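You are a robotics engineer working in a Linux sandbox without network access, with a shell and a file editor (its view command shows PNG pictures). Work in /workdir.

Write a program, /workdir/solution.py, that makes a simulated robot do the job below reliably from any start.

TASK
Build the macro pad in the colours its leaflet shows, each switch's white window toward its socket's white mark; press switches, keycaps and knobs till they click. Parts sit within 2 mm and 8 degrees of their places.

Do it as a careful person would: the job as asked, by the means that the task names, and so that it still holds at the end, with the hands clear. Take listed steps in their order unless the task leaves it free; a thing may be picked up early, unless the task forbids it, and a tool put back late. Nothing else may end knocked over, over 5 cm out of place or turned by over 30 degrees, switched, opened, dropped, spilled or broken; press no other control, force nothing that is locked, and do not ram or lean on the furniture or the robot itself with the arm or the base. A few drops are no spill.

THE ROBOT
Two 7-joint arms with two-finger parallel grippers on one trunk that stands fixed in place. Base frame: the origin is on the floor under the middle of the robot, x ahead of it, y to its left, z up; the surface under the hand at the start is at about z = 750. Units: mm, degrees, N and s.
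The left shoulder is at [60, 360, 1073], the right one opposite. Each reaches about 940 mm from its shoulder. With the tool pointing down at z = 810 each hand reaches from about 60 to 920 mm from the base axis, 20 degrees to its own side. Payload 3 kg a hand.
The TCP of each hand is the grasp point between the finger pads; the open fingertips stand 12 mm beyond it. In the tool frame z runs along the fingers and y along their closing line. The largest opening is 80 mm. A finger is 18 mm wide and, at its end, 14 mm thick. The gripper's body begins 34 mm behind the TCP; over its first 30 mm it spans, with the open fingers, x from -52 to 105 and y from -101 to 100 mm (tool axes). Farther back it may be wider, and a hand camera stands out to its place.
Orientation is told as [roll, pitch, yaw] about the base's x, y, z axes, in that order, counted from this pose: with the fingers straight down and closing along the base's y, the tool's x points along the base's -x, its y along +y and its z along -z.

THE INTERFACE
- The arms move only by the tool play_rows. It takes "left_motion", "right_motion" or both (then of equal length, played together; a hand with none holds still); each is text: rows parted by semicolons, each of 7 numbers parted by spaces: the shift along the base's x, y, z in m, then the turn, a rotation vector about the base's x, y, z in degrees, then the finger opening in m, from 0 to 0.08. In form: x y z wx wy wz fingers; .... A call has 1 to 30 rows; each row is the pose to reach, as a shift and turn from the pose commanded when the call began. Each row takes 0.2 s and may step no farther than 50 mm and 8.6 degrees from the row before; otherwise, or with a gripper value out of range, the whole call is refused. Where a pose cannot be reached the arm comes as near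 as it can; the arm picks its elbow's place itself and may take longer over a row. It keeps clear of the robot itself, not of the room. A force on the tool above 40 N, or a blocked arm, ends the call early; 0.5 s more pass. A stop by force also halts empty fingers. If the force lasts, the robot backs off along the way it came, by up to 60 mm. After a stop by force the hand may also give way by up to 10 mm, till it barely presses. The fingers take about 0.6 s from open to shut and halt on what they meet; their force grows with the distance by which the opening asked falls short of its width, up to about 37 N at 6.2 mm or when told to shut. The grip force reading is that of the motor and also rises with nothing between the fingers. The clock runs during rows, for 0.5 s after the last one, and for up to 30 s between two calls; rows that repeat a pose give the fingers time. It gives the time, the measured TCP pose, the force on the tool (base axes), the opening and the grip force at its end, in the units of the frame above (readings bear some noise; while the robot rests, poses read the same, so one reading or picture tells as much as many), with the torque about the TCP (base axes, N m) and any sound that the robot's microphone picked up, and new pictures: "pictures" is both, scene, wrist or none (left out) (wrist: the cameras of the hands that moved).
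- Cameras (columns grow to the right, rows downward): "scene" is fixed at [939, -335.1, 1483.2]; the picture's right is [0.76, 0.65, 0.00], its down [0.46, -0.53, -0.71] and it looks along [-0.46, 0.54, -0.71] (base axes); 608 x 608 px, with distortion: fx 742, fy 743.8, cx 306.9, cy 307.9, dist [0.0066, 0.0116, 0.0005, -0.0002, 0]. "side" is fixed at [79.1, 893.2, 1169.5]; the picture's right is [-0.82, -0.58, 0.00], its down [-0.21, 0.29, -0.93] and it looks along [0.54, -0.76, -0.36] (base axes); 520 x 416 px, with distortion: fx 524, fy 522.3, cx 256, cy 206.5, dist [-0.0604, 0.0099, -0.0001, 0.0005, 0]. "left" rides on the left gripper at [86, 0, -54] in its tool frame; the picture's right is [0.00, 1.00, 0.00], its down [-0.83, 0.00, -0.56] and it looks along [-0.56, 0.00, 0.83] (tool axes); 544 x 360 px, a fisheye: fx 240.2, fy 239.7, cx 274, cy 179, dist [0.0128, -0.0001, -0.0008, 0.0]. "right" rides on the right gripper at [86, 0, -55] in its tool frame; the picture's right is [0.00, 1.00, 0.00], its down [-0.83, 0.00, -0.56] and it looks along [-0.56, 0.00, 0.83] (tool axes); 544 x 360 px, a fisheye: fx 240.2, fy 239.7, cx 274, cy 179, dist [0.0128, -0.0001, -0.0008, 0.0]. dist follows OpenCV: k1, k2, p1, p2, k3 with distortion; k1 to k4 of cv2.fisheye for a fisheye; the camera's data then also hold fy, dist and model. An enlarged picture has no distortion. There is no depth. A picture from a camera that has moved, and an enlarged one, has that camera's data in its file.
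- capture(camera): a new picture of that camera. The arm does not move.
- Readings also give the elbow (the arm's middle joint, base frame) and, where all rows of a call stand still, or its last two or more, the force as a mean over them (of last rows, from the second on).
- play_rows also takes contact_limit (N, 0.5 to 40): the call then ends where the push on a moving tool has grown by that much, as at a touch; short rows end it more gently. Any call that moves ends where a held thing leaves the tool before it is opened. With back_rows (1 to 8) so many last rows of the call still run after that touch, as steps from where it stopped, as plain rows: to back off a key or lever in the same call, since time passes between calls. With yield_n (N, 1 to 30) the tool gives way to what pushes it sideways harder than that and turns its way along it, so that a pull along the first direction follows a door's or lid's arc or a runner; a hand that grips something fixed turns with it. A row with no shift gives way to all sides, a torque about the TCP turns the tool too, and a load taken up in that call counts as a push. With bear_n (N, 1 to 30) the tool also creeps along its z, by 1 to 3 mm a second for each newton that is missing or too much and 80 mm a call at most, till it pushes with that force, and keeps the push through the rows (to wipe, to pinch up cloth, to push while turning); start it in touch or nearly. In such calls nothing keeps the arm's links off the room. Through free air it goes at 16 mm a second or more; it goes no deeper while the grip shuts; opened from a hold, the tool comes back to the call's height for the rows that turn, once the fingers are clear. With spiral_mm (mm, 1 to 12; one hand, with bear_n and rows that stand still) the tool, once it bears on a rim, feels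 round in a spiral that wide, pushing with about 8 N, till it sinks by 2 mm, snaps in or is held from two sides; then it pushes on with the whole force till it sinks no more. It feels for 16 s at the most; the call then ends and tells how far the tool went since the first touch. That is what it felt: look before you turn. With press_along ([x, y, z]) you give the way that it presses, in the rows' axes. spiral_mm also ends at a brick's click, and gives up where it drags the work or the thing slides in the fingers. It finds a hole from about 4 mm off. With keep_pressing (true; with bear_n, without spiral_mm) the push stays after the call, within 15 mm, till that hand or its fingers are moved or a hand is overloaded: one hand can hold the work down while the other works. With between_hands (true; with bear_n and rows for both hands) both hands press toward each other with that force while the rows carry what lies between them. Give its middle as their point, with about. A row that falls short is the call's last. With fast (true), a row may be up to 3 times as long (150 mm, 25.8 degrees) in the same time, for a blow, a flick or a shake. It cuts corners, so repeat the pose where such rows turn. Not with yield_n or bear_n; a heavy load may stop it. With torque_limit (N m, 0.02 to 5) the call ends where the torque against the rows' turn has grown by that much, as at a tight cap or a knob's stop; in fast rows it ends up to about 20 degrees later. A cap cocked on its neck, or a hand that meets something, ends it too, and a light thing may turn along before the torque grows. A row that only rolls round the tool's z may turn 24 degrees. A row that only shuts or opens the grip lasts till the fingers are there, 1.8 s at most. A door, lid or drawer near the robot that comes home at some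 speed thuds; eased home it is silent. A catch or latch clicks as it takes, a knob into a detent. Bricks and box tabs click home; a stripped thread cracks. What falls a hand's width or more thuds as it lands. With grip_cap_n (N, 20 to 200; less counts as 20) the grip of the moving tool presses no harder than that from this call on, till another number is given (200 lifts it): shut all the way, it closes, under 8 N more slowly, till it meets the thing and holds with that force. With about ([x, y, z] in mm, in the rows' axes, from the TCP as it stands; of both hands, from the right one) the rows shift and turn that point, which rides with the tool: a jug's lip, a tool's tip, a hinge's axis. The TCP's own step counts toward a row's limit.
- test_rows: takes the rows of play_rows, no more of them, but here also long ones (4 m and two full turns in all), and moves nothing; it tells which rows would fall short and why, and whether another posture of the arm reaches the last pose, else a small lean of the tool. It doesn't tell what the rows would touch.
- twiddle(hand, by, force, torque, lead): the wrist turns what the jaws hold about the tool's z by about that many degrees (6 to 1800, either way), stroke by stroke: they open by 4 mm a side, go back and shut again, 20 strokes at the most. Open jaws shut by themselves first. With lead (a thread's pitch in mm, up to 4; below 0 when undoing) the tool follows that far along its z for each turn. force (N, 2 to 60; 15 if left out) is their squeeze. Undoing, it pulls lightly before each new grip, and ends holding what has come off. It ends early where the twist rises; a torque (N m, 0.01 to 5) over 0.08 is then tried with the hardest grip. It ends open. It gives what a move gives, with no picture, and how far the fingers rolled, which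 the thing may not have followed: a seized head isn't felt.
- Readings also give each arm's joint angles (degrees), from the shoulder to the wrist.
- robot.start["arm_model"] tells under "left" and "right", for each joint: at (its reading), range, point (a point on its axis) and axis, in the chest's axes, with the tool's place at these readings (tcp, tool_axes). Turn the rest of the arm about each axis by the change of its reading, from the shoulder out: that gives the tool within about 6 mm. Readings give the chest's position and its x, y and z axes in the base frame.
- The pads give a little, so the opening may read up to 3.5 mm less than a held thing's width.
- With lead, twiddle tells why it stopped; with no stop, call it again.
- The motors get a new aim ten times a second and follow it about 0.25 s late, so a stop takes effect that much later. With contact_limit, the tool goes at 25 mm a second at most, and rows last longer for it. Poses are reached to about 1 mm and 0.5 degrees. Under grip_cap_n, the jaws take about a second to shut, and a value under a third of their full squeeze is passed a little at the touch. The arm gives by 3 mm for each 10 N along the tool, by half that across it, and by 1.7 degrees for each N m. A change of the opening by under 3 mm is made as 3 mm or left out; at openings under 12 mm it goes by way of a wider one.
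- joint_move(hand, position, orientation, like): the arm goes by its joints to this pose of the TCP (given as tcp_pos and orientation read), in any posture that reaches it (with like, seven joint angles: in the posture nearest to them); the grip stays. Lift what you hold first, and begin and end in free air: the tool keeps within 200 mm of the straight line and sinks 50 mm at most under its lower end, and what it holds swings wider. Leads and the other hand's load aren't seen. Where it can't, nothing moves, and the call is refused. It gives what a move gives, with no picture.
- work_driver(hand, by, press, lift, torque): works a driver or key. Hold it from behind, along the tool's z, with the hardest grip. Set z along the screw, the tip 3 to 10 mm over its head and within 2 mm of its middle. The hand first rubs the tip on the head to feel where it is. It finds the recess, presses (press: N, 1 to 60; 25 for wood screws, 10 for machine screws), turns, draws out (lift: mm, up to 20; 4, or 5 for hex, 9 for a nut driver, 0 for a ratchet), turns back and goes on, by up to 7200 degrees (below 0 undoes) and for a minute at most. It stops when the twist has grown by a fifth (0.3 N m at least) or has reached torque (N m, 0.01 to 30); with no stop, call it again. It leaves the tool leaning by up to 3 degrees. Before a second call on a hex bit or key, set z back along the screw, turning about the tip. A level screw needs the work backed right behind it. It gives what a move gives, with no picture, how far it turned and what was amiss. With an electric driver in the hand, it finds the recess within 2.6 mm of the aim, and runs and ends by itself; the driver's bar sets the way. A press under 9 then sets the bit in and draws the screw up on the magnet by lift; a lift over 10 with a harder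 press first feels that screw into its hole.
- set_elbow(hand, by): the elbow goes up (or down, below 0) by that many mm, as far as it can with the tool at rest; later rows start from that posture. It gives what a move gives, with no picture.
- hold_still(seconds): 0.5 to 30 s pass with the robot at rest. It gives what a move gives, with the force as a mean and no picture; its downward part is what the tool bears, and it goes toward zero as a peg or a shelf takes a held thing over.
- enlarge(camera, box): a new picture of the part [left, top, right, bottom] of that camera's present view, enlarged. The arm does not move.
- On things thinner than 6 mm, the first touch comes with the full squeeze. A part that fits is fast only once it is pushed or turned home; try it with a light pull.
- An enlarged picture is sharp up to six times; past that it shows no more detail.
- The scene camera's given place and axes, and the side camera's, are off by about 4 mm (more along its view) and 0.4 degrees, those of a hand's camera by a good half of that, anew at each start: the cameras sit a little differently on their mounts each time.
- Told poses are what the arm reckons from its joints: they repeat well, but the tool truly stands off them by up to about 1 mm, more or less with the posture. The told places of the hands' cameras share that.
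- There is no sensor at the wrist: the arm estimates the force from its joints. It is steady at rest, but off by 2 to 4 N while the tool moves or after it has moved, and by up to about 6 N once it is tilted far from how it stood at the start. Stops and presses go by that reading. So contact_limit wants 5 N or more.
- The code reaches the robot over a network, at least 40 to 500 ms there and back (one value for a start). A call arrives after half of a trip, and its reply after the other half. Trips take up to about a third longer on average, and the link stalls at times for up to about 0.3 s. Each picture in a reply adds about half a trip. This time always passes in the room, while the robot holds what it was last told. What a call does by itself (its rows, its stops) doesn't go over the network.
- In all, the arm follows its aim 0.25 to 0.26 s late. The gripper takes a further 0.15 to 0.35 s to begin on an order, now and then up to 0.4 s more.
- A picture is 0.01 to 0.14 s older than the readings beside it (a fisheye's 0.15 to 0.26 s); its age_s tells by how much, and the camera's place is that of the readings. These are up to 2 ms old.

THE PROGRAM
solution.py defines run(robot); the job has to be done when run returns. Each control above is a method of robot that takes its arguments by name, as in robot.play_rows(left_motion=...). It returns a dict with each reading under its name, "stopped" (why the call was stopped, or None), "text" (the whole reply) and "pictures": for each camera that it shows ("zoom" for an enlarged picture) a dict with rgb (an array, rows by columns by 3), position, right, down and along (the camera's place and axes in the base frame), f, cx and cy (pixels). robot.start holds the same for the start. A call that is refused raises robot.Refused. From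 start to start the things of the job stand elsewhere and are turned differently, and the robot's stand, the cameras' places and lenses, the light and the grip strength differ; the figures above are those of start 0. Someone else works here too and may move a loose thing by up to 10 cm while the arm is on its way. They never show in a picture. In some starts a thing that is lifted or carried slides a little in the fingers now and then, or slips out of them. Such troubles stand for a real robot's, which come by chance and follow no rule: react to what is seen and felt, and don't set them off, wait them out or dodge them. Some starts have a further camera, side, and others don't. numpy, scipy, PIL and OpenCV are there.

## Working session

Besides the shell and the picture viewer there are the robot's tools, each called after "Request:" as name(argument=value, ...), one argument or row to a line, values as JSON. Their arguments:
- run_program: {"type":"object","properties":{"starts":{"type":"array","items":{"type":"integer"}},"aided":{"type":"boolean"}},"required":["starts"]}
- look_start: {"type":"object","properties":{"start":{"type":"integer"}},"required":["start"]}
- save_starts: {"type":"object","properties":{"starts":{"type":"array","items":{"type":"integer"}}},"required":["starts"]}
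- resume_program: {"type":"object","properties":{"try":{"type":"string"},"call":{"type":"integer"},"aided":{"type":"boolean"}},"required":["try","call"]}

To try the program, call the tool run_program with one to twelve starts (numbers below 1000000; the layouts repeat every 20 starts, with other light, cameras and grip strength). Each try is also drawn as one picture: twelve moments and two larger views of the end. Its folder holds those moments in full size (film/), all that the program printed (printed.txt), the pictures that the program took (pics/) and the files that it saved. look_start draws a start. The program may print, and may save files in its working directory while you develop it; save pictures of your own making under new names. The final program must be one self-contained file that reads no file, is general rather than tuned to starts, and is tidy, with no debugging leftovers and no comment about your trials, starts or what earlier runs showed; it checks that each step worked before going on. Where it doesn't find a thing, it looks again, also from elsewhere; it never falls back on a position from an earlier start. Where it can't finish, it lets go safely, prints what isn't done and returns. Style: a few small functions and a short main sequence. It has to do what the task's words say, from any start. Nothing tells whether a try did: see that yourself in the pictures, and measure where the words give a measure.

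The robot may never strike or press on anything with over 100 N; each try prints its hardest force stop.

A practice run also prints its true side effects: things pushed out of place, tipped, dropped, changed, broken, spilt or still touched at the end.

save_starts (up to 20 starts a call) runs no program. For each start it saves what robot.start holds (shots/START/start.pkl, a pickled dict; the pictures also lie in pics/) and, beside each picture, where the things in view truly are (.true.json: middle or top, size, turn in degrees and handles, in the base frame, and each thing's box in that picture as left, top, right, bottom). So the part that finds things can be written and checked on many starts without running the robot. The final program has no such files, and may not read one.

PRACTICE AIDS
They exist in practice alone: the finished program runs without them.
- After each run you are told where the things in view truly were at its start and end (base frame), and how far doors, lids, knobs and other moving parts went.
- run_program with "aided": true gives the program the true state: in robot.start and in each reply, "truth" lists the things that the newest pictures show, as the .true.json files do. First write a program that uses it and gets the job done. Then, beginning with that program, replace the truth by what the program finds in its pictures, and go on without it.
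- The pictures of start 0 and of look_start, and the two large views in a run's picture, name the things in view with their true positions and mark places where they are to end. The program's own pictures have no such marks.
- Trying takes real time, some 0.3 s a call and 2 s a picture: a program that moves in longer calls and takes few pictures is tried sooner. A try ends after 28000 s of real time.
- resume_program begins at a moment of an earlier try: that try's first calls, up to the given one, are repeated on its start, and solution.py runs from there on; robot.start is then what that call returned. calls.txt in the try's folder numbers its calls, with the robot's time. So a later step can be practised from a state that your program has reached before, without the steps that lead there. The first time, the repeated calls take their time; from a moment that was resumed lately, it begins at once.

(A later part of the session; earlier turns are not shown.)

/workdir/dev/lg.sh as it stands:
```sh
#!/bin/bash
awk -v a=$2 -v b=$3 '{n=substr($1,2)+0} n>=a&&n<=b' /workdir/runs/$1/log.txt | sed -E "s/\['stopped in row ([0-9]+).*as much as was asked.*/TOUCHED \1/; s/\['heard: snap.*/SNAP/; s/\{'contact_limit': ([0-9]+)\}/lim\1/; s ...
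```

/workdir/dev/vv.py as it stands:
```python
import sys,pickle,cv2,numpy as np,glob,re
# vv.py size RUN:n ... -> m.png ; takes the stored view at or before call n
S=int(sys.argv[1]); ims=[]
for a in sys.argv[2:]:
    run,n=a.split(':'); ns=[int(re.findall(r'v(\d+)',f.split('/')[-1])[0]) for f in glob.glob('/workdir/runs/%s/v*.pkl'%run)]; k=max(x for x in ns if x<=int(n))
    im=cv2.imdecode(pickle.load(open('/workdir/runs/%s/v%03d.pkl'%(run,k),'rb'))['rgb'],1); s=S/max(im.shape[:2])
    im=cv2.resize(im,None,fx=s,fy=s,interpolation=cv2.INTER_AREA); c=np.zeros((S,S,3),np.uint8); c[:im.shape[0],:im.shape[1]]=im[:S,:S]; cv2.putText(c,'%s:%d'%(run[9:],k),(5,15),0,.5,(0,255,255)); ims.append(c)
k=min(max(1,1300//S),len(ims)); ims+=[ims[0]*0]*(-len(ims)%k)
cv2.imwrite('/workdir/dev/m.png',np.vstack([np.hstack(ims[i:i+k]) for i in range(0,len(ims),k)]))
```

```bash
cd /workdir/dev && python stats.py 031 700; cat mont.py | head -20
```

```text
031_start220 clicks 18 {22: 14, 14: 4} calls #540
     #39 touch redsw 2.5 (0.3 -0.2); #97 touch redsw 3.5 (-0.2 -0.1); #101 touch redsw 3.4 (0.5 -0.1); #104 touch redsw 3.5 (-0.1 -0.0); #108 touch redsw 3.5 (0.3 -0.1); #135 touch redsw 2.8 (-0.1 -0.0); #139 touch redsw 2.8 (0.2 0.3); #143 touch redsw 2.7 (0.0 0.3); #199 touch bluesw 2.4 (0.1 0.1); #203 touch bluesw 2.4 (-0.1 0.0); #231 touch bluesw 2.4 (-0.1 0.1); #290 touch whiteke 2.4 (-0.4 -0.1); #294 touch whiteke 2.5 (0.0 0.3); #297 touch whiteke 2.5 (0.2 -0.1)
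031_start221 clicks 18 {27: 3, 22: 11, 14: 4} calls #541
     #194 ['stopped in row 10 (left hand): the force on the tool passed its limit at 40 N (the readi; #456 rough blackke 0.00; #459 rough blackke 0.55
031_start222 clicks 18 {27: 5, 30: 1, 22: 9, 14: 3} calls #586
     #128 touch redsw 2.4 (0.4 -0.3); #235 touch bluesw 3.4 (-0.3 -0.3); #284 fine yellowke 0.66; #286 BLOCKED 2.18 [ 0.24 -0.34]; #293 LYING [675.06 -182.32 778.82|r0.0 p0.0 y0.0] 0.61 tilt 0.34; #293 TRUTH []; #300 TURN [675.06 -182.32 787.60|r0.0 p0.0 y1.0] -0.17; #305 AGAIN yellowke; #319 LYING [370.53 -50.32 755.23|r0.0 p0.0 y0.0] 0.91 tilt 2.87; #319 TRUTH []; #518 fine goldkn 0.54; #530 touch goldkn 2.4 (-0.7 0.4); #534 touch goldkn 2.5 (0.4 -0.6); #551 fine silverkn 0.58; #563 touch silverkn 10.1 (-0.4 0.3); #566 touch silverkn 10.0 (-0.3 0.1); #570 touch silverkn 9.8 (0.2 -0.5); #574 touch silverkn 2.3 (-0.7 0.6)
031_start223 clicks 18 {27: 1, 22: 13, 14: 4} calls #544
     #122 touch redsw 4.3 (-0.2 -0.4); #503 touch goldkn 7.4 (0.0 -0.5)
031_start224 clicks 18 {27: 2, 22: 9, 14: 7} calls #550
     #9 ['right hand out of reach, approached as far as the arm can: row 7 (row 7: the arm is stre; #407 fine tealke 0.47; #414 LYING [557.62 35.77 792.00|r0.0 p0.0 y0.0] 0.22 tilt 106.92; #414 TRUTH []
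031_start225 clicks 18 {27: 5, 30: 1, 22: 10, 14: 2} calls #518
     #97 touch redsw 4.7 (-0.1 1.0); #182 touch bluesw 3.1 (0.7 -0.0); #185 touch bluesw 3.3 (-0.7 0.3); #383 ['left hand out of reach, approached as far as the arm can: row 8 (row 8: the arm is stret; #493 ['left hand out of reach, approached as far as the arm can: row 5 (row 5: the arm is stret
031_start226 clicks 18 {27: 1, 22: 15, 14: 2} calls #673
     #354 fine pinkke 0.65; #365 slide pinkke x-0.0 z-4.7 p-0.2 q0.71; #408 rough tealke 0.15; #419 BLOCKED 5.13 [-0.05 -0.65]; #426 LYING [629.78 -33.24 778.64|r0.0 p0.0 y0.0] 0.89 tilt 1.90; #426 TRUTH []; #433 BLOCKED 6.40 [ 0.82 -0.35]; #438 BLOCKED 5.90 [ 0.32 -0.06]; #440 MISSED 0.00 17.87; #441 AGAIN tealke; #454 LYING [629.94 -31.55 779.17|r0.0 p0.0 y0.0] 0.92 tilt 0.44; #454 TRUTH []; #459 BLOCKED 5.42 [0.06 0.03]; #466 LYING [630.03 -31.49 779.21|r0.0 p0.0 y0.0] 0.92 tilt 1.09; #466 TRUTH []; #469 BLOCKED 5.45 [-0.33 -1.01]; #471 MISSED 0.00 17.78; #472 AGAIN tealke; #490 BLOCKED 5.68 [ 0.04 -0.  ]; #497 LYING [630.70 -32.14 778.59|r0.0 p0.0 y0.0] 0.90 tilt 0.55; #497 TRUTH []; #500 BLO
031_start227 clicks 18 {27: 1, 22: 16, 14: 1} calls #535
     #51 touch redsw 4.3 (-0.1 -0.1); #167 touch bluesw 4.2 (-1.4 -0.4)
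031_start228 clicks 18 {27: 5, 22: 7, 14: 6} calls #514
031_start229 clicks 18 {27: 2, 22: 12, 14: 4} calls #527
     #335 slide orangeke x-0.1 z-1.7 p-0.0 q0.76
031_start230 clicks 18 {22: 14, 14: 4} calls #571
     #163 touch bluesw 3.5 (0.2 0.7); #296 slide yellowke x-0.0 z-4.0 p-0.1 q0.76; #299 touch yellowke -2.8 (-0.4 0.2); #307 touch yellowke -2.1 (0.1 0.3); #313 touch yellowke -1.9 (0.3 0.1); #356 fine pinkke 0.58; #363 LYING [580.93 -28.79 774.08|r0.0 p0.0 y0.0] 0.42 tilt 55.48; #363 TRUTH []; #368 BLOCKED 11.12 [-0.23  0.19]; #370 MISSED 0.00 20.58; #371 AGAIN pinkke; #384 LYING [514.20 -97.90 779.08|r0.0 p0.0 y0.0] 0.79 tilt 1.03; #384 TRUTH []; #460 ['heard: snap', 'stopped in row 6 (left hand): the force on the tool passed its limit at 5
031_start231 clicks 18 {27: 1, 22: 8, 14: 9} calls #596
     #9 ['right hand out of reach, approached as far as the arm can: row 7 (row 7: the arm is stre; #49 ['stopped in row 6 (left hand): the held thing left the tool; the commanded pose is now th; #49 DROP red switch [484.40 237.00 826.40|r0.0 p0.0 y-46.3]; #49 AGAIN redsw; #61 LYING [519.08 277.72 779.02|r0.0 p0.0 y0.0] 0.77 tilt 145.75; #61 TRUTH []; #70 TURN [519.08 277.72 787.02|r0.0 p0.0 y15.0] 52.00; #75 AGAIN redsw; #90 LYING [340.30 54.37 758.08|r0.0 p0.0 y0.0] 0.76 tilt 88.17; #90 TRUTH []; #95 TURN [337.74 57.89 766.84|r0.0 p-33.0 y-54.0] 52.00; #100 AGAIN redsw; #115 LYING [336.32 55.58 761.51|r0.0 p0.0 y0.0] 0.79 tilt 0.14; #115 TRUTH []; #131 ['stopped in row 10 (left hand): the force
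find_pad q None 13 [0.89 0.9  0.94 0.96 0.97]
find_pad q keycap 101 [0.74 0.79 0.88 0.93 0.96]
find_pad q knob 24 [0.74 0.75 0.83 0.91 0.94]
find_pad q switch 99 [0.72 0.87 0.92 0.97 0.98]
fine q keycap 102 [0.47 0.69 0.85 0.92 0.94]
fine q knob 24 [0.54 0.58 0.68 0.73 0.74]
fine q switch 97 [0.75 0.78 0.86 0.89 0.9 ]
fine z keycap 100 [750.22 773.35 773.97 774.98 775.61]
fine z knob 20 [773.64 773.75 774.13 774.86 775.89]
fine z switch 97 [758.27 786.15 786.64 787.51 787.63]
inhand q keycap 98 [0.69 0.71 0.78 0.84 0.87]
inhand q knob 24 [0.82 0.84 0.87 0.89 0.89]
inhand q switch 96 [0.75 0.78 0.83 0.88 0.9 ]
pressz keycap 96 [-0.48 -0.14  0.41  1.4   1.67]
pressz knob 24 [-1.01 -0.91 -0.45  0.32  0.41]
pressz switch 96 [-1.04 -0.82 -0.11  0.86  1.12]
rough q keycap 102 [0.   0.73 0.93 0.94 0.95]
rough q knob 24 [0.67 0.67 0.77 0.86 0.86]
rough q switch 96 [0.81 0.82 0.85 0.9  0.92]
touch keycap 100 [-2.76  0.05  1.46  2.18  2.5 ]
touch knob 29 [ 0.29  0.44  0.97  9.94 10.12]
touch switch 112 [-0.04  0.48  1.56  3.48  4.7 ]
track q keycap 98 [0.77 0.82 0.89 0.93 0.94]
track q knob 24 [0.82 0.82 0.86 0.9  0.92]
track q switch 96 [0.75 0.82 0.88 0.93 0.93]
import sys,cv2,numpy as np
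out,cols,size=sys.argv[1],int(sys.argv[2]),int(sys.argv[3])
ims=[]
for f in sys.argv[4:]:
    im=cv2.imread(f); s=size/max(im.shape[:2]); im=cv2.resize(im,None,fx=s,fy=s,interpolation=cv2.INTER_AREA if s<1 else cv2.INTER_CUBIC); ims.append(im)
H=max(i.shape[0] for i in ims); W=max(i.shape[1] for i in ims)
ims=[np.pad(i,((0,H-i.shape[0]),(0,W-i.shape[1]),(0,0))) for i in ims]
while len(ims)%cols: ims.append(np.zeros_like(ims[0]))
cv2.imwrite(out,np.vstack([np.hstack(ims[r:r+cols]) for r in range(0,len(ims),cols)]))
```

```bash
cd /workdir/dev && python - <<'E'
import cv2,numpy as np
ims=[]
for s in range(220,232):
    im=cv2.imread(f'/workdir/runs/031_start{s}/final.jpg'); h,w=im.shape[:2]; k=min(400/w,330/h); im=cv2.resize(im,None,fx=k,fy=k,interpolation=cv2.INTER_AREA)
    c=np.zeros((330,400,3),np.uint8); c[:im.shape[0],:im.shape[1]]=im[:330,:400]; cv2.putText(c,str(s),(4,18),0,.6,(0,255,255),2); ims.append(c)
cv2.imwrite('m.png',np.vstack([np.hstack(ims[i:i+4]) for i in (0,4,8)]))
E
```

```text
(no output)
```

View /workdir/dev/m.png

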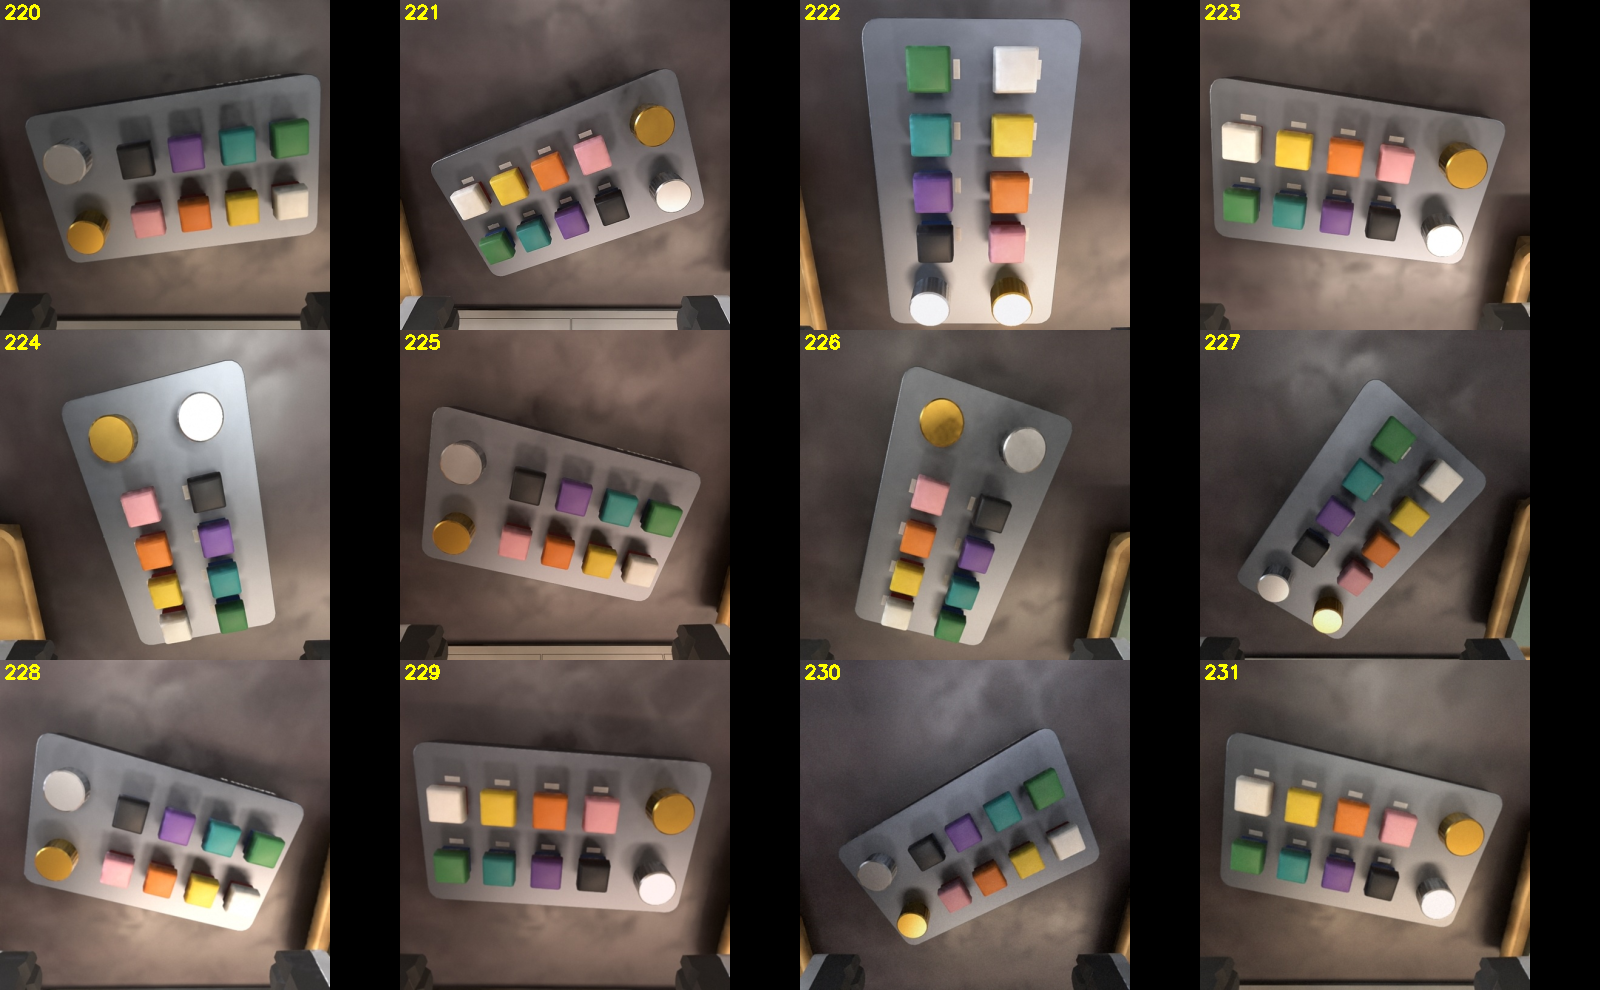

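```bash
cd /workdir/dev && ./lg.sh 031_start226 402 540 190 | grep -v "^#[0-9]*\. " | cut -c1-190; echo; ./lg.sh 031_start226 415 441 150 | grep "^#[0-9]*\. "
```

```text
#403 find_pad [530.56 139.33 773.32|r0.0 p0.0 y163.4] 0.88
#405 sightings teal trays [(88, 569, -38), (20, 720, -14)]
#408 rough [570.38 -37.01 779.42|r0.0 p0.0 y-1.3] 0.15
#410 sightings teal trays [(83, 628, -30), (23, 746, 76), (8, 516, 162), (7, 541, 155), (6, 731, 183), (6, 567, 147)]
#412 rough [629.75 -33.27 774.44|r0.0 p0.0 y-1.4] 0.93
#412   option 0 103.92 0.45 32.53
#412   option 90 2289.43 0.19 -9.02
#412   option 180 279.8 0.45 -13.35
#412   option 270 174.12 0.19 -9.02
#415 fine [629.75 -33.25 774.47|r0.0 p0.0 y-1.3] 0.91
#419 BLOCKED 5.13 [-0.05 -0.65]
#426 LYING [629.78 -33.24 778.64|r0.0 p0.0 y0.0] 0.89 tilt 1.9
#426 TRUTH []
#428 free [1.35 5.5  0.   4.53 2.29 5.66 0.   3.98 2.31 5.  ]
#428 plans [(90, 0, -3, 43), (90, 0, 0, 46), (135, 0, 3, 49), (90, 0, -6, 49), (90, 0, 3, 52), (75, 0, -3, 53)]
#433 BLOCKED 6.4 [ 0.82 -0.35]
#438 BLOCKED 5.9 [ 0.32 -0.06]
#440 MISSED 0.0 17.87
#441 ===== teal keycap (-33, -18)
#444 find_pad [530.59 139.53 772.73|r0.0 p0.0 y163.5] 0.87
#448 sightings teal new [(11, 630, -25)]
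#454 LYING [629.94 -31.55 779.17|r0.0 p0.0 y0.0] 0.92 tilt 0.44
#454 TRUTH []
#454   option 0 118.93 0.53 32.66
#454   option 90 2282.29 0.17 -8.71
#454   option 180 291.52 0.53 -13.02
#454   option 270 167.99 0.17 -8.71
#457 fine [629.84 -31.53 774.78|r0.0 p0.0 y-1.4] 0.89
#459 BLOCKED 5.42 [0.06 0.03]
#466 LYING [630.03 -31.49 779.21|r0.0 p0.0 y0.0] 0.92 tilt 1.09
#466 TRUTH []
#466 plans [(90, 0, 0, 42), (90, 0, -3, 48), (90, 0, 3, 48), (75, 0, 0, 52), (135, 0, 6, 53), (105, 0, 0, 54)]
#469 BLOCKED 5.45 [-0.33 -1.01]
#471 MISSED 0.0 17.78
#472 ===== teal keycap (-33, -18)
#475 find_pad [530.6 139.57 772.93|r0.0 p0.0 y163.5] 0.87
#479 sightings teal new []
#482 sightings teal trays [(80, 629, -31), (29, 740, 92), (5, 567, 144)]
#485 rough [630.14 -32.1 774.5|r0.0 p0.0 y88.1] 0.92
#485   option 0 2298.35 0.22 -9.51
#485   option 90 301.25 0.54 -13.84
#485   option 180 185.07 0.22 -9.51
#485   option 270 120.4 0.54 32.04
#488 fine [630.26 -32.1 774.12|r0.0 p0.0 y-1.9] 0.91
#490 BLOCKED 5.68 [ 0.04 -0.  ]
#497 LYING [630.7 -32.14 778.59|r0.0 p0.0 y0.0] 0.9 tilt 0.55
#497 TRUTH []
#497 plans [(90, 0, 0, 46), (90, 0, -6, 48), (90, 0, -3, 52), (90, 0, 3, 52), (135, 0, 6, 54), (75, 0, 0, 56)]
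#500 BLOCKED 6.07 [0.3  0.34]
#504 BLOCKED 6.07 [-0.1  -0.65]
#510 BLOCKED 6.17 [-1.2  -0.85]
#515 BLOCKED 6.07 [0.5  0.04]
#515 DRAG [630.7 -27.14 795.63|r0.0 p0.0 y0.0] [-0. -1.  0.] 7.92
#519 ===== teal keycap (-33, -18)
#522 find_pad [530.78 139.58 772.66|r0.0 p0.0 y163.5] 0.88
#528 sightings teal new [(82, 631, -51)]
#534 LYING [631.25 -52.3 778.89|r0.0 p0.0 y0.0] 0.89 tilt 0.45
#534 TRUTH []
#534   option 0 2275.55 0.31 -15.79
#534   option 90 211.82 0.26 -11.44
#534   option 180 75.41 0.31 30.27
#534   option 270 2328.92 0.26 -11.44
#537 fine [631.19 -52.35 774.43|r0.0 p0.0 y-2.0] 0.88

#416. l [629.5 -32.8 804.3|r0.1 p-0.1 y-1.4] err [-0.25  0.45  0.43] gap 21.0 F [1.4, 0.6, -0.6] lim10 
#417. l [629.5 -32.8 803.2|r0.1 p-0.1 y-1.4] err [-0.49  0.91 -0.24] gap 21.0 F [1.2, -0.1, 1.5]  
#418. l [630.1 -33.6 804.4|r0.1 p-0.1 y-1.4] err [-0.14  0.56  0.3 ] gap 21.0 F [1.7, -0.8, -0.3]  
#419. l [629.7 -33.9 793.1|r0.1 p-0.1 y-1.4] err [-0.54  0.26  5.43] gap 21.0 F [1.6, -0.7, 2.9] lim7 TOUCHED 6
#420. l [629.8 -33.5 824.3|r0.1 p-0.2 y-1.4] err [0.1 0.4 0.3] gap 21.0 F [2.8, -0.4, -0.8]  
#421. l [663.2 -29.3 848.1|r-0.0 p-0.1 y-0.1] err [ 0.2   0.7  -0.13] gap 43.1 F [0.8, -0.5, 0.0]  
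#423. l [633.8 -64.1 848.8|r0.1 p0.0 y-80.2] err [-0.28  0.37  0.57] gap 43.1 F [2.1, 0.8, 0.1]  
#425. l [650.6 -3.0 848.1|r-0.2 p-0.1 y49.8] err [ 0.1   0.19 -0.13] gap 43.1 F [2.3, 0.1, 0.5]  
#427. l [369.9 50.0 1031.1|r-0.3 p19.7 y-0.4] err [-0.1  0.   1.1] gap 43.1 F [2.0, -2.6, -1.5]  
#429. l [632.4 -33.1 823.7|r-0.3 p-0.0 y-2.3] err [-0.38  0.25 -0.3 ] gap 24.1 F [1.1, 0.7, 0.5]  
#430. l [632.5 -32.9 824.1|r-0.3 p-0.1 y-2.3] err [-0.28  0.45  0.1 ] gap 24.1 F [1.4, 1.6, 0.1] lim10 
#431. l [632.5 -32.9 824.1|r-0.3 p-0.1 y-2.3] err [-0.57  0.89  0.2 ] gap 24.1 F [1.5, 1.6, 0.3]  
#432. l [633.4 -33.6 824.3|r-0.3 p-0.0 y-2.3] err [0.05 0.64 0.5 ] gap 24.1 F [1.4, -0.6, 0.1]  
#433. l [633.6 -33.7 793.6|r-0.3 p-0.0 y-2.3] err [0.25 0.54 6.9 ] gap 24.1 F [1.3, -0.6, 2.6] lim7 TOUCHED 13
#434. l [633.5 -33.3 823.4|r-0.3 p-0.0 y-2.3] err [-0.1  0.4 -0.6] gap 24.1 F [0.5, -0.6, -0.3]  
#435. l [629.3 -33.3 824.3|r0.4 p-0.1 y-1.8] err [-0.48 -0.06  0.3 ] gap 24.1 F [3.8, -0.9, -1.7]  
#436. l [629.3 -33.3 824.2|r0.4 p-0.1 y-1.8] err [-0.48 -0.06  0.2 ] gap 24.1 F [3.5, -0.9, -1.7] lim10 
#437. l [629.8 -33.0 823.9|r0.4 p-0.1 y-1.8] err [-0.47  0.19  0.1 ] gap 24.1 F [1.9, 0.2, 0.1]  
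#438. l [630.1 -33.3 793.1|r0.5 p-0.1 y-1.8] err [-0.17 -0.11  6.  ] gap 24.1 F [0.1, -0.1, 1.0] lim7 TOUCHED 13
#439. l [629.9 -33.2 794.3|r0.4 p-0.1 y-1.8] err [-0.2  0.1  0.2] gap 24.1 F [0.9, 1.1, -1.1]  
#440. l [630.5 -33.3 796.7|r0.4 p-0.2 y-1.8] err [0.4 0.  2.6] gap 0.0 F [1.2, 0.5, 5.1]  
#441. l [630.4 -33.2 796.8|r0.4 p-0.1 y-1.8] err [-0.1  0.1  0.1] gap 3.9 F [1.6, -0.3, 0.8]  
```

```bash
cd /workdir/dev && python vv.py 400 031_start226:408 031_start226:411 031_start226:413 031_start226:422 031_start226:424 031_start226:426 031_start230:356 031_start230:359 2>&1 | tail -3; ls ../runs/031_start226/v4[01]* | tr '\n' ' ' | sed 's/[^ ]*\///g'
```

```text
v403.pkl v405.pkl v408.pkl v410.pkl v412.pkl v415.pkl 
```

View /workdir/dev/m.png

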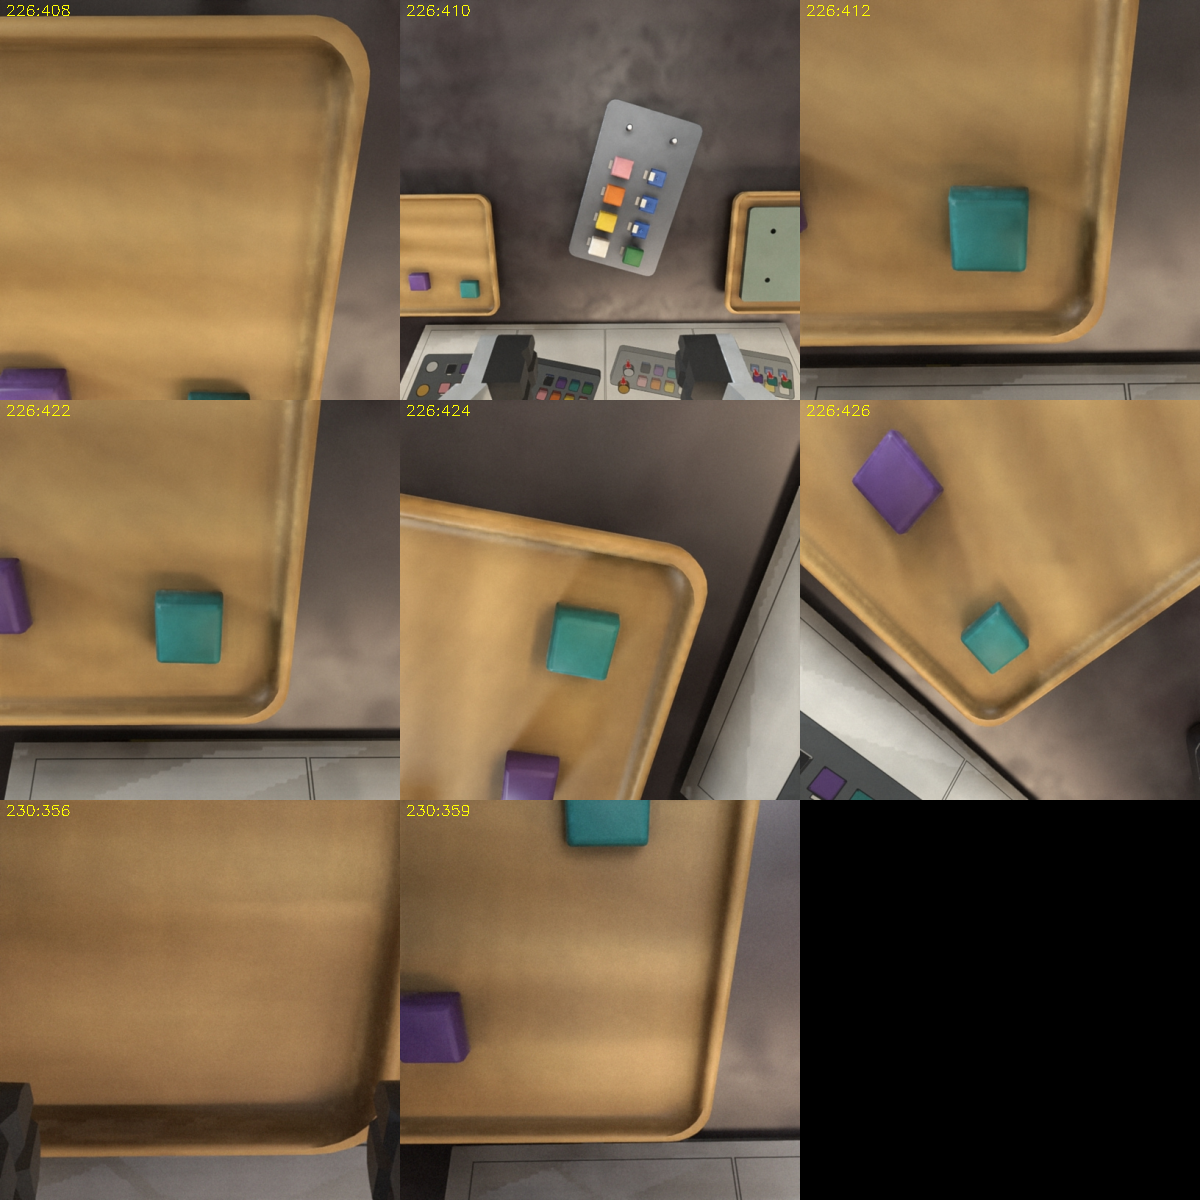

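```bash
cd /workdir/dev && cat vv.py; ./lg.sh 031_start230 290 392 170 | grep -v "option" | cut -c1-170 | head -100
```

```text
import sys,pickle,cv2,numpy as np,glob,re
# vv.py size RUN:n ... -> m.png ; takes the stored view at or before call n
S=int(sys.argv[1]); ims=[]
for a in sys.argv[2:]:
    run,n=a.split(':'); ns=[int(re.findall(r'v(\d+)',f.split('/')[-1])[0]) for f in glob.glob('/workdir/runs/%s/v*.pkl'%run)]; k=max(x for x in ns if x<=int(n))
    im=cv2.imdecode(pickle.load(open('/workdir/runs/%s/v%03d.pkl'%(run,k),'rb'))['rgb'],1); s=S/max(im.shape[:2])
    im=cv2.resize(im,None,fx=s,fy=s,interpolation=cv2.INTER_AREA); c=np.zeros((S,S,3),np.uint8); c[:im.shape[0],:im.shape[1]]=im[:S,:S]; cv2.putText(c,'%s:%d'%(run[9:],k),(5,15),0,.5,(0,255,255)); ims.append(c)
k=min(max(1,1300//S),len(ims)); ims+=[ims[0]*0]*(-len(ims)%k)
cv2.imwrite('/workdir/dev/m.png',np.vstack([np.hstack(ims[i:i+k]) for i in range(0,len(ims),k)]))
#290. r [570.6 -135.2 787.8|r-0.1 p0.3 y0.0] err [-0.19  0.69  0.27] gap 21.0 F [-1.2, -0.5, 0.6] lim7 
#291. r [570.6 -135.2 787.8|r-0.1 p0.3 y0.0] err [-0.19  0.69  0.27] gap 17.2 F [-0.9, -0.2, 0.6]  
#291 held [0.5 -0.47 -13.52|r0.1 p-0.3 y0.2] 17.2
#292. r [570.5 -135.3 823.6|r-0.1 p0.4 y0.0] err [-0.29  0.59 -0.4 ] gap 17.2 F [-0.7, -0.5, -0.9]  
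#293. r [462.0 162.8 830.3|r0.0 p0.1 y118.5] err [-0.44  0.5   0.08] gap 17.2 F [-0.7, -0.5, 0.5]  
#294 track [461.55 126.31 772.9|r0.0 p0.0 y-61.0] 0.9
#295. r [461.1 163.7 806.7|r0.0 p0.1 y119.0] err [-0.43  0.24  0.48] gap 17.2 F [0.1, 0.0, 0.6] lim10 
#296 in hand [-0.03 0.08 -3.95|r0.0 p-0.1 y0.0] 0.76 17.2
#297. r [461.9 164.3 806.7|r0.0 p0.1 y119.0] err [-0.09  0.98  0.48] gap 17.2 F [0.4, -1.1, 1.0]  
#298. r [461.4 163.5 806.7|r0.0 p0.1 y119.0] err [-0.26  0.93  0.48] gap 17.2 F [0.1, -0.9, 1.0]  
#299. r [461.6 163.1 794.4|r0.0 p0.1 y119.0] err [-0.06  0.53  0.72] gap 17.2 F [0.6, -0.3, 0.3] lim7 
#299 TOUCH keycap -2.76 [-0.41 0.19 -2.76|r0.0 p-0.0 y-0.0] 17.2
#300. r [461.5 162.9 824.2|r0.0 p0.1 y119.1] err [-0.16  0.33  0.2 ] gap 17.2 F [0.1, -0.3, -0.7]  
#301. r [461.2 164.3 834.9|r0.0 p0.1 y119.0] err [-0.36  0.74  0.54] gap 17.2 F [0.1, -1.2, 0.2]  
#302 track [461.82 126.18 772.58|r0.0 p0.0 y-60.9] 0.92
#303. r [462.1 164.2 810.2|r0.0 p0.1 y119.0] err [0.3  0.77 0.36] gap 17.2 F [0.2, -0.2, 0.7] lim10 
#304 in hand [0.11 0.13 0.48|r0.0 p0.3 y0.0] 0.77 17.2
#305. r [461.2 163.7 810.4|r0.0 p0.1 y119.0] err [-0.51  1.16  0.56] gap 17.2 F [0.5, -0.5, -0.3]  
#306. r [462.5 163.2 810.2|r0.0 p0.1 y119.0] err [-0.02  1.04  0.56] gap 17.2 F [0.3, -0.4, -0.8]  
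#307. r [461.7 163.3 794.2|r0.0 p0.0 y119.0] err [-0.82  1.14  1.41] gap 17.2 F [-1.9, 2.1, 3.1] lim7 
#307 TOUCH keycap -2.15 [0.13 0.28 -2.15|r-0.0 p0.2 y-0.1] 17.2
#308. r [462.1 162.7 824.5|r0.0 p0.1 y119.0] err [-0.42  0.54  0.5 ] gap 17.2 F [1.2, -0.2, -0.1]  
#309. r [461.4 164.0 833.9|r0.0 p0.1 y119.0] err [-0.61  0.68  0.35] gap 17.2 F [-0.6, 0.5, 0.0]  
#310 track [461.72 126.48 772.69|r0.0 p0.0 y-60.9] 0.92
#311. r [461.9 164.0 810.0|r0.0 p0.1 y119.0] err [0.   0.38 0.54] gap 17.2 F [0.9, -0.6, 0.3] lim10 
#312 in hand [-0.09 0.07 0.45|r0.0 p-0.4 y0.0] 0.79 17.2
#313. r [461.6 164.0 794.1|r0.0 p0.1 y119.0] err [-0.3   0.38  1.62] gap 17.2 F [-1.7, -1.0, 2.6] lim7 
#313 TOUCH keycap -1.92 [0.28 0.15 -1.92|r0.0 p-0.1 y-0.1] 17.2
#314. r [461.6 164.2 793.3|r0.0 p0.1 y119.0] err [-0.3   0.58  0.82] gap 22.2 F [-1.0, 0.6, 1.2]  
#315. r [461.4 164.8 809.9|r0.0 p0.1 y119.0] err [-0.01  0.73  0.51] gap 22.2 F [-0.3, -0.3, 0.0]  
#316. r [461.3 164.8 809.8|r0.0 p0.1 y119.0] err [-0.11  0.73  0.41] gap 0.0 F [-0.4, -0.4, -0.1]  
#317. r [461.3 165.5 803.1|r0.0 p0.1 y119.0] err [-0.11  1.43 16.12] gap 0.0 F [-0.3, 0.3, 1.1] lim14 TOUCHED 10
#317 PRESS keycap 14 False 1.71
#318. r [461.2 165.1 801.5|r-0.1 p0.2 y119.0] err [-0.1 -0.4 -1.6] gap 0.0 F [-4.2, -7.3, 23.5] {'bear_n': 22} SNAP
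#318 PRESS keycap 22 True 0.11
#319. r [461.2 164.7 825.6|r-0.1 p0.1 y119.0] err [ -0.1  -0.8 -11.5] gap 0.0 F [-1.4, -0.5, -0.7]  
#319 ===== orange keycap (-6, 18)
#320. r [461.7 126.7 1030.7|r0.0 p20.0 y0.1] err [-0.02  0.22  0.7 ] gap 0.0 F [-0.3, -0.9, -0.1]  
#321 find_pad [461.55 126.18 773.0|r0.0 p0.0 y-61.0] 0.88
#322. r [548.6 -133.7 1030.3|r-0.0 p20.0 y0.2] err [-0.4  0.3  0.3] gap 0.0 F [0.2, 1.0, 0.8]  
#323 sightings orange trays [(85, 519, -183), (40, 687, -23), (12, 517, -228)]
#324. r [563.8 -182.1 841.0|r0.0 p0.2 y0.0] err [-0.2  0.9  0.3] gap 43.0 F [-0.9, -0.4, 0.2]  
#325 rough [518.87 -184.66 774.72|r0.0 p0.0 y0.1] 0.94
#326. r [519.0 -184.7 824.9|r0.0 p0.3 y90.0] err [ 0.13 -0.04  0.9 ] gap 43.0 F [0.0, -1.3, 0.2]  
#327. r [519.3 -184.4 814.2|r-0.0 p0.3 y89.9] err [ 0.43  0.26 -0.02] gap 43.0 F [-0.1, -0.5, 0.9] lim10 
#328 fine [518.98 -184.71 774.23|r0.0 p0.0 y90.1] 0.92
#329. r [519.1 -184.2 804.0|r0.0 p0.3 y90.5] err [0.12 0.51 0.37] gap 21.0 F [0.1, -0.1, 0.2] lim10 
#330. r [519.1 -184.2 804.0|r0.0 p0.3 y90.5] err [0.25 1.02 0.75] gap 21.0 F [0.2, -0.1, 0.6]  
#331. r [518.7 -185.8 803.0|r0.0 p0.3 y90.4] err [-0.03 -0.08  0.12] gap 21.0 F [-0.7, -0.4, 0.0]  
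#332. r [518.9 -185.3 788.0|r0.0 p0.3 y90.4] err [0.17 0.42 0.4 ] gap 21.0 F [-0.6, 0.4, 0.0] lim7 
#333. r [518.9 -185.2 788.1|r0.0 p0.3 y90.5] err [0.17 0.52 0.5 ] gap 17.1 F [-0.5, 0.4, -0.1]  
#333 held [0.56 -0.08 -13.87|r0.0 p-0.3 y-0.4] 17.1
#334. r [518.8 -185.2 823.7|r0.0 p0.3 y90.5] err [ 0.07  0.52 -0.3 ] gap 17.1 F [-0.7, -1.2, -0.2]  
#335. r [475.1 139.7 830.7|r0.0 p0.1 y118.9] err [0.38 0.05 0.13] gap 17.1 F [0.0, 0.3, 1.4]  
#336 track [461.75 126.03 772.44|r0.0 p0.0 y-60.9] 0.93
#337. r [474.7 139.3 806.8|r0.1 p0.1 y119.3] err [-0.14 -0.23  0.69] gap 17.1 F [-0.9, -0.4, 0.8] lim10 
#338 in hand [-0.06 0.08 0.19|r0.0 p-0.2 y-0.0] 0.75 17.1
#339. r [475.2 140.8 806.7|r0.1 p0.1 y119.3] err [0.19 0.92 0.59] gap 17.1 F [-0.3, -0.7, 0.4]  
#340. r [474.6 139.3 806.8|r0.1 p0.1 y119.3] err [-0.08  0.57  0.59] gap 17.1 F [-0.3, -0.5, 0.0]  
#341. r [474.5 139.8 794.5|r0.1 p0.1 y119.3] err [-0.18  1.07  5.17] gap 17.1 F [-0.7, -0.8, 1.4] lim7 TOUCHED 9
#341 TOUCH keycap 1.58 [0.3 0.25 1.58|r0.1 p-0.1 y0.2] 17.1
#342. r [474.9 138.8 794.4|r0.1 p0.1 y119.3] err [ 0.4 -1.  -0.1] gap 22.1 F [-0.3, -0.6, 1.3]  
#343. r [475.4 138.8 809.3|r0.1 p0.1 y119.3] err [ 0.83 -1.22  0.16] gap 22.1 F [-1.1, -0.1, 0.5]  
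#344. r [475.4 138.9 809.4|r0.1 p0.1 y119.3] err [ 0.83 -1.12  0.26] gap 0.0 F [-1.1, -0.1, 0.5]  
#345. r [475.6 139.8 802.9|r-0.1 p0.1 y119.3] err [ 1.03 -0.22 16.02] gap 0.0 F [-0.3, -0.4, 2.3] lim14 TOUCHED 10
#345 PRESS keycap 14 False 1.76
#346. r [475.9 139.7 801.5|r-0.4 p0.2 y119.3] err [ 0.3 -0.1 -1.4] gap 0.0 F [-2.0, -6.5, 22.4] {'bear_n': 22} SNAP
#346 PRESS keycap 22 True 0.36
#347. r [474.9 139.1 825.7|r-0.2 p0.1 y119.3] err [ -0.7  -0.7 -11.2] gap 0.0 F [0.5, -0.5, -0.8]  
#347 ===== pink keycap (21, 18)
#348. r [461.8 126.2 1030.4|r0.1 p20.2 y-0.2] err [0.05 0.17 0.4 ] gap 0.0 F [0.5, -0.7, 0.1]  
#349 find_pad [461.61 126.38 772.95|r0.0 p0.0 y-60.9] 0.86
#350. r [498.7 -183.2 1030.3|r0.2 p20.2 y-0.1] err [-0.3 -0.2  0.3] gap 0.0 F [-0.9, 0.2, -0.1]  
#351 sightings pink trays [(86, 569, -39), (8, 573, -85), (5, 603, -16)]
#352. r [613.8 -38.5 840.8|r0.3 p0.4 y-0.2] err [-0.2  0.5  0.1] gap 42.4 F [0.0, -0.3, 1.0]  
#353 rough [571.24 -37.89 774.37|r0.0 p0.0 y0.1] 0.84
#354. r [571.5 -37.8 824.0|r0.3 p0.3 y-0.2] err [0.26 0.09 0.  ] gap 42.4 F [-0.2, 0.1, 1.0]  
#355. r [571.2 -37.6 814.2|r0.3 p0.3 y-0.2] err [-0.04  0.29  0.33] gap 42.4 F [-0.9, -0.7, 1.3] lim10 
#356 fine [571.07 -37.84 774.88|r0.0 p0.0 y0.2] 0.58
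#357. r [571.3 -38.0 823.8|r0.3 p0.3 y-0.2] err [ 0.06 -0.11 -0.2 ] gap 42.4 F [-0.8, 0.4, 0.3]  
#358. r [604.0 -39.0 839.2|r0.3 p0.3 y-0.2] err [0.  0.  0.2] gap 42.4 F [0.5, 0.2, 0.3]  
#360. r [575.2 -4.4 839.3|r0.2 p0.1 y79.9] err [0.12 0.13 0.3 ] gap 42.4 F [-0.4, -1.0, 0.5]  
#362. r [591.4 -66.1 839.3|r0.2 p0.2 y-50.2] err [-0.1  -0.29  0.3 ] gap 42.4 F [-0.8, 0.5, 0.7]  
#363 LYING [580.93 -28.79 774.08|r0.0 p0.0 y0.0] 0.42 tilt 55.48
#363 TRUTH []
#364. r [369.6 50.3 1030.2|r-0.1 p20.2 y-0.1] err [-0.4  0.3  0.2] gap 42.4 F [0.1, 0.7, 0.4]  
#365 free [ 6.14  2.24  2.51  0.13 10.71  4.99  0.41  0.01 11.34  5.42]
#365 plans [(0, 0, 0, 59), (0, 0, -3, 65), (0, 0, 3, 65), (0, 0, -6, 71), (0, 0, 6, 71), (165, 0, -3, 72)]
#366. r [581.1 -28.6 824.1|r0.3 p0.2 y-24.2] err [0.17 0.19 0.1 ] gap 26.4 F [0.1, -0.2, -0.5]  
#367. r [581.0 -28.6 824.2|r0.3 p0.1 y-24.2] err [0.07 0.19 0.2 ] gap 26.4 F [0.0, -0.2, -0.4] lim10 
#368. r [580.7 -28.6 793.2|r0.3 p0.1 y-24.2] err [-0.23  0.19 11.32] gap 26.4 F [0.0, -1.2, 0.4] lim7 TOUCHED 14
#368 BLOCKED 11.12 [-0.23  0.19]
#369. r [581.0 -28.3 794.1|r0.3 p0.2 y-24.2] err [ 0.3  0.3 -0.1] gap 26.4 F [0.2, -0.8, 0.5]  
#370. r [581.0 -28.4 794.1|r0.3 p0.2 y-24.2] err [ 0.3  0.2 -0.1] gap 0.0 F [0.3, -0.7, 0.5]  
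#370 MISSED 0.0 20.58
#371. r [581.0 -28.4 794.1|r0.3 p0.2 y-24.2] err [ 0.3  0.2 -0.1] gap 4.0 F [0.2, -1.0, 0.4]  
#371 ===== pink keycap (21, 18)
#372. r [580.7 -28.8 824.3|r0.3 p0.1 y-24.2] err [ 0.  -0.2  0.3] gap 4.0 F [0.4, -1.2, -0.7]  
#373. r [462.4 125.8 1030.4|r-0.2 p20.1 y0.1] err [ 0.75 -0.58  0.4 ] gap 4.0 F [-0.2, -0.6, -0.3]  
#374 find_pad [461.84 126.42 772.98|r0.0 p0.0 y-60.5] 0.84
```

```bash
cd /workdir/dev && R=../runs; python mont.py m.png 3 430 $R/031_start230/o296_held.jpg $R/031_start230/o304_held.jpg $R/031_start230/o338_held.jpg $R/031_start226/o365_held.jpg $R/031_start229/o335_held.jpg $R/031_start222/o284_fine.jpg $R/031_start222/o518_fine.jpg $R/031_start222/o551_fine.jpg $R/031_start221/o459_rough.jpg; ./lg.sh 031_start222 280 287 170; ./lg.sh 031_start221 452 464 170 | grep -v option
```

```text
#280. r [720.2 -181.2 840.8|r-0.2 p0.1 y-0.2] err [ 0.2 -0.2  0.1] gap 42.1 F [-0.9, 0.3, 1.4]  
#281 rough [675.23 -183.01 774.34|r0.0 p0.0 y90.0] 0.87
#281   option 0 93.8 0.02 -3.88
#281   option 90 144.6 0.01 -8.21
#281   option 180 154.06 0.02 -3.88
#281   option 270 16.7 0.01 37.69
#282. r [675.9 -183.3 824.9|r-0.2 p-0.0 y-0.3] err [ 0.67 -0.29  0.9 ] gap 42.1 F [0.4, 1.2, 1.6]  
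#283. r [675.8 -183.4 814.9|r-0.2 p0.1 y-0.2] err [ 0.57 -0.39  1.06] gap 42.1 F [-0.4, 0.9, 2.4] lim10 
#284 fine [677.36 -182.66 770.52|r0.0 p0.0 y0.4] 0.66
#285. r [677.4 -182.5 799.7|r-0.2 p0.1 y0.3] err [ 0.04  0.16 -0.22] gap 21.1 F [-0.9, -0.3, 2.5] lim10 
#286. r [677.6 -183.0 786.2|r-0.1 p0.1 y0.3] err [ 0.24 -0.34  1.97] gap 21.1 F [-1.0, 0.0, 3.9] lim7 
#286 BLOCKED 2.18 [ 0.24 -0.34]
#287. r [677.5 -183.5 824.1|r-0.2 p0.1 y0.2] err [ 0.14 -0.84  0.1 ] gap 21.1 F [-0.8, 0.7, 0.1]  
#452. r [546.6 -85.5 1030.9|r-0.0 p19.8 y0.1] err [-0.4  0.5  0.9] gap 0.0 F [-1.1, 0.6, -1.0]  
#453 sightings black trays [(90, 517, -135), (74, 684, 65), (67, 571, -235), (62, 703, 9), (61, 613, -77), (57, 667, 36)]
#454. r [419.7 -449.6 1020.4|r0.0 p0.0 y0.2] err [-0.3  0.4  0.4] gap 0.0 F [0.4, 0.6, -1.0]  
#455. l [562.1 -135.2 840.9|r-0.4 p-0.3 y-0.2] err [ 0.1 -0.2  0.2] gap 42.9 F [-0.7, 1.1, 0.5]  
#456 rough [513.02 -139.0 780.7|r0.0 p0.0 y0.0] 0.0
#457. l [419.7 450.1 1020.1|r-0.4 p-0.2 y-0.2] err [-0.3  0.1  0.1] gap 42.9 F [1.1, -1.3, -0.6]  
#458. r [616.0 -234.1 841.0|r0.2 p-0.2 y0.1] err [0.  0.9 0.3] gap 42.9 F [-0.7, 0.4, -0.4]  
#459 rough [569.43 -233.35 787.56|r0.0 p0.0 y78.1] 0.55
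#460. r [419.6 -449.6 1020.7|r0.2 p-0.2 y0.1] err [-0.4  0.4  0.7] gap 42.9 F [0.0, 1.2, 0.6]  
#461. l [560.2 109.7 1030.2|r-0.2 p19.8 y-0.5] err [ 0.2 -0.3  0.2] gap 42.9 F [0.2, 0.8, -0.4]  
#462 sightings black trays [(90, 552, -56), (71, 679, 96), (70, 685, 46), (66, 669, 27), (64, 615, -58), (51, 615, -23)]
#463. l [596.4 -56.2 840.9|r-0.3 p0.0 y-0.1] err [-0.6 -0.2  0.2] gap 42.9 F [-0.3, 0.7, 0.0]  
#464 rough [552.77 -58.14 774.08|r0.0 p0.0 y81.4] 0.92
```

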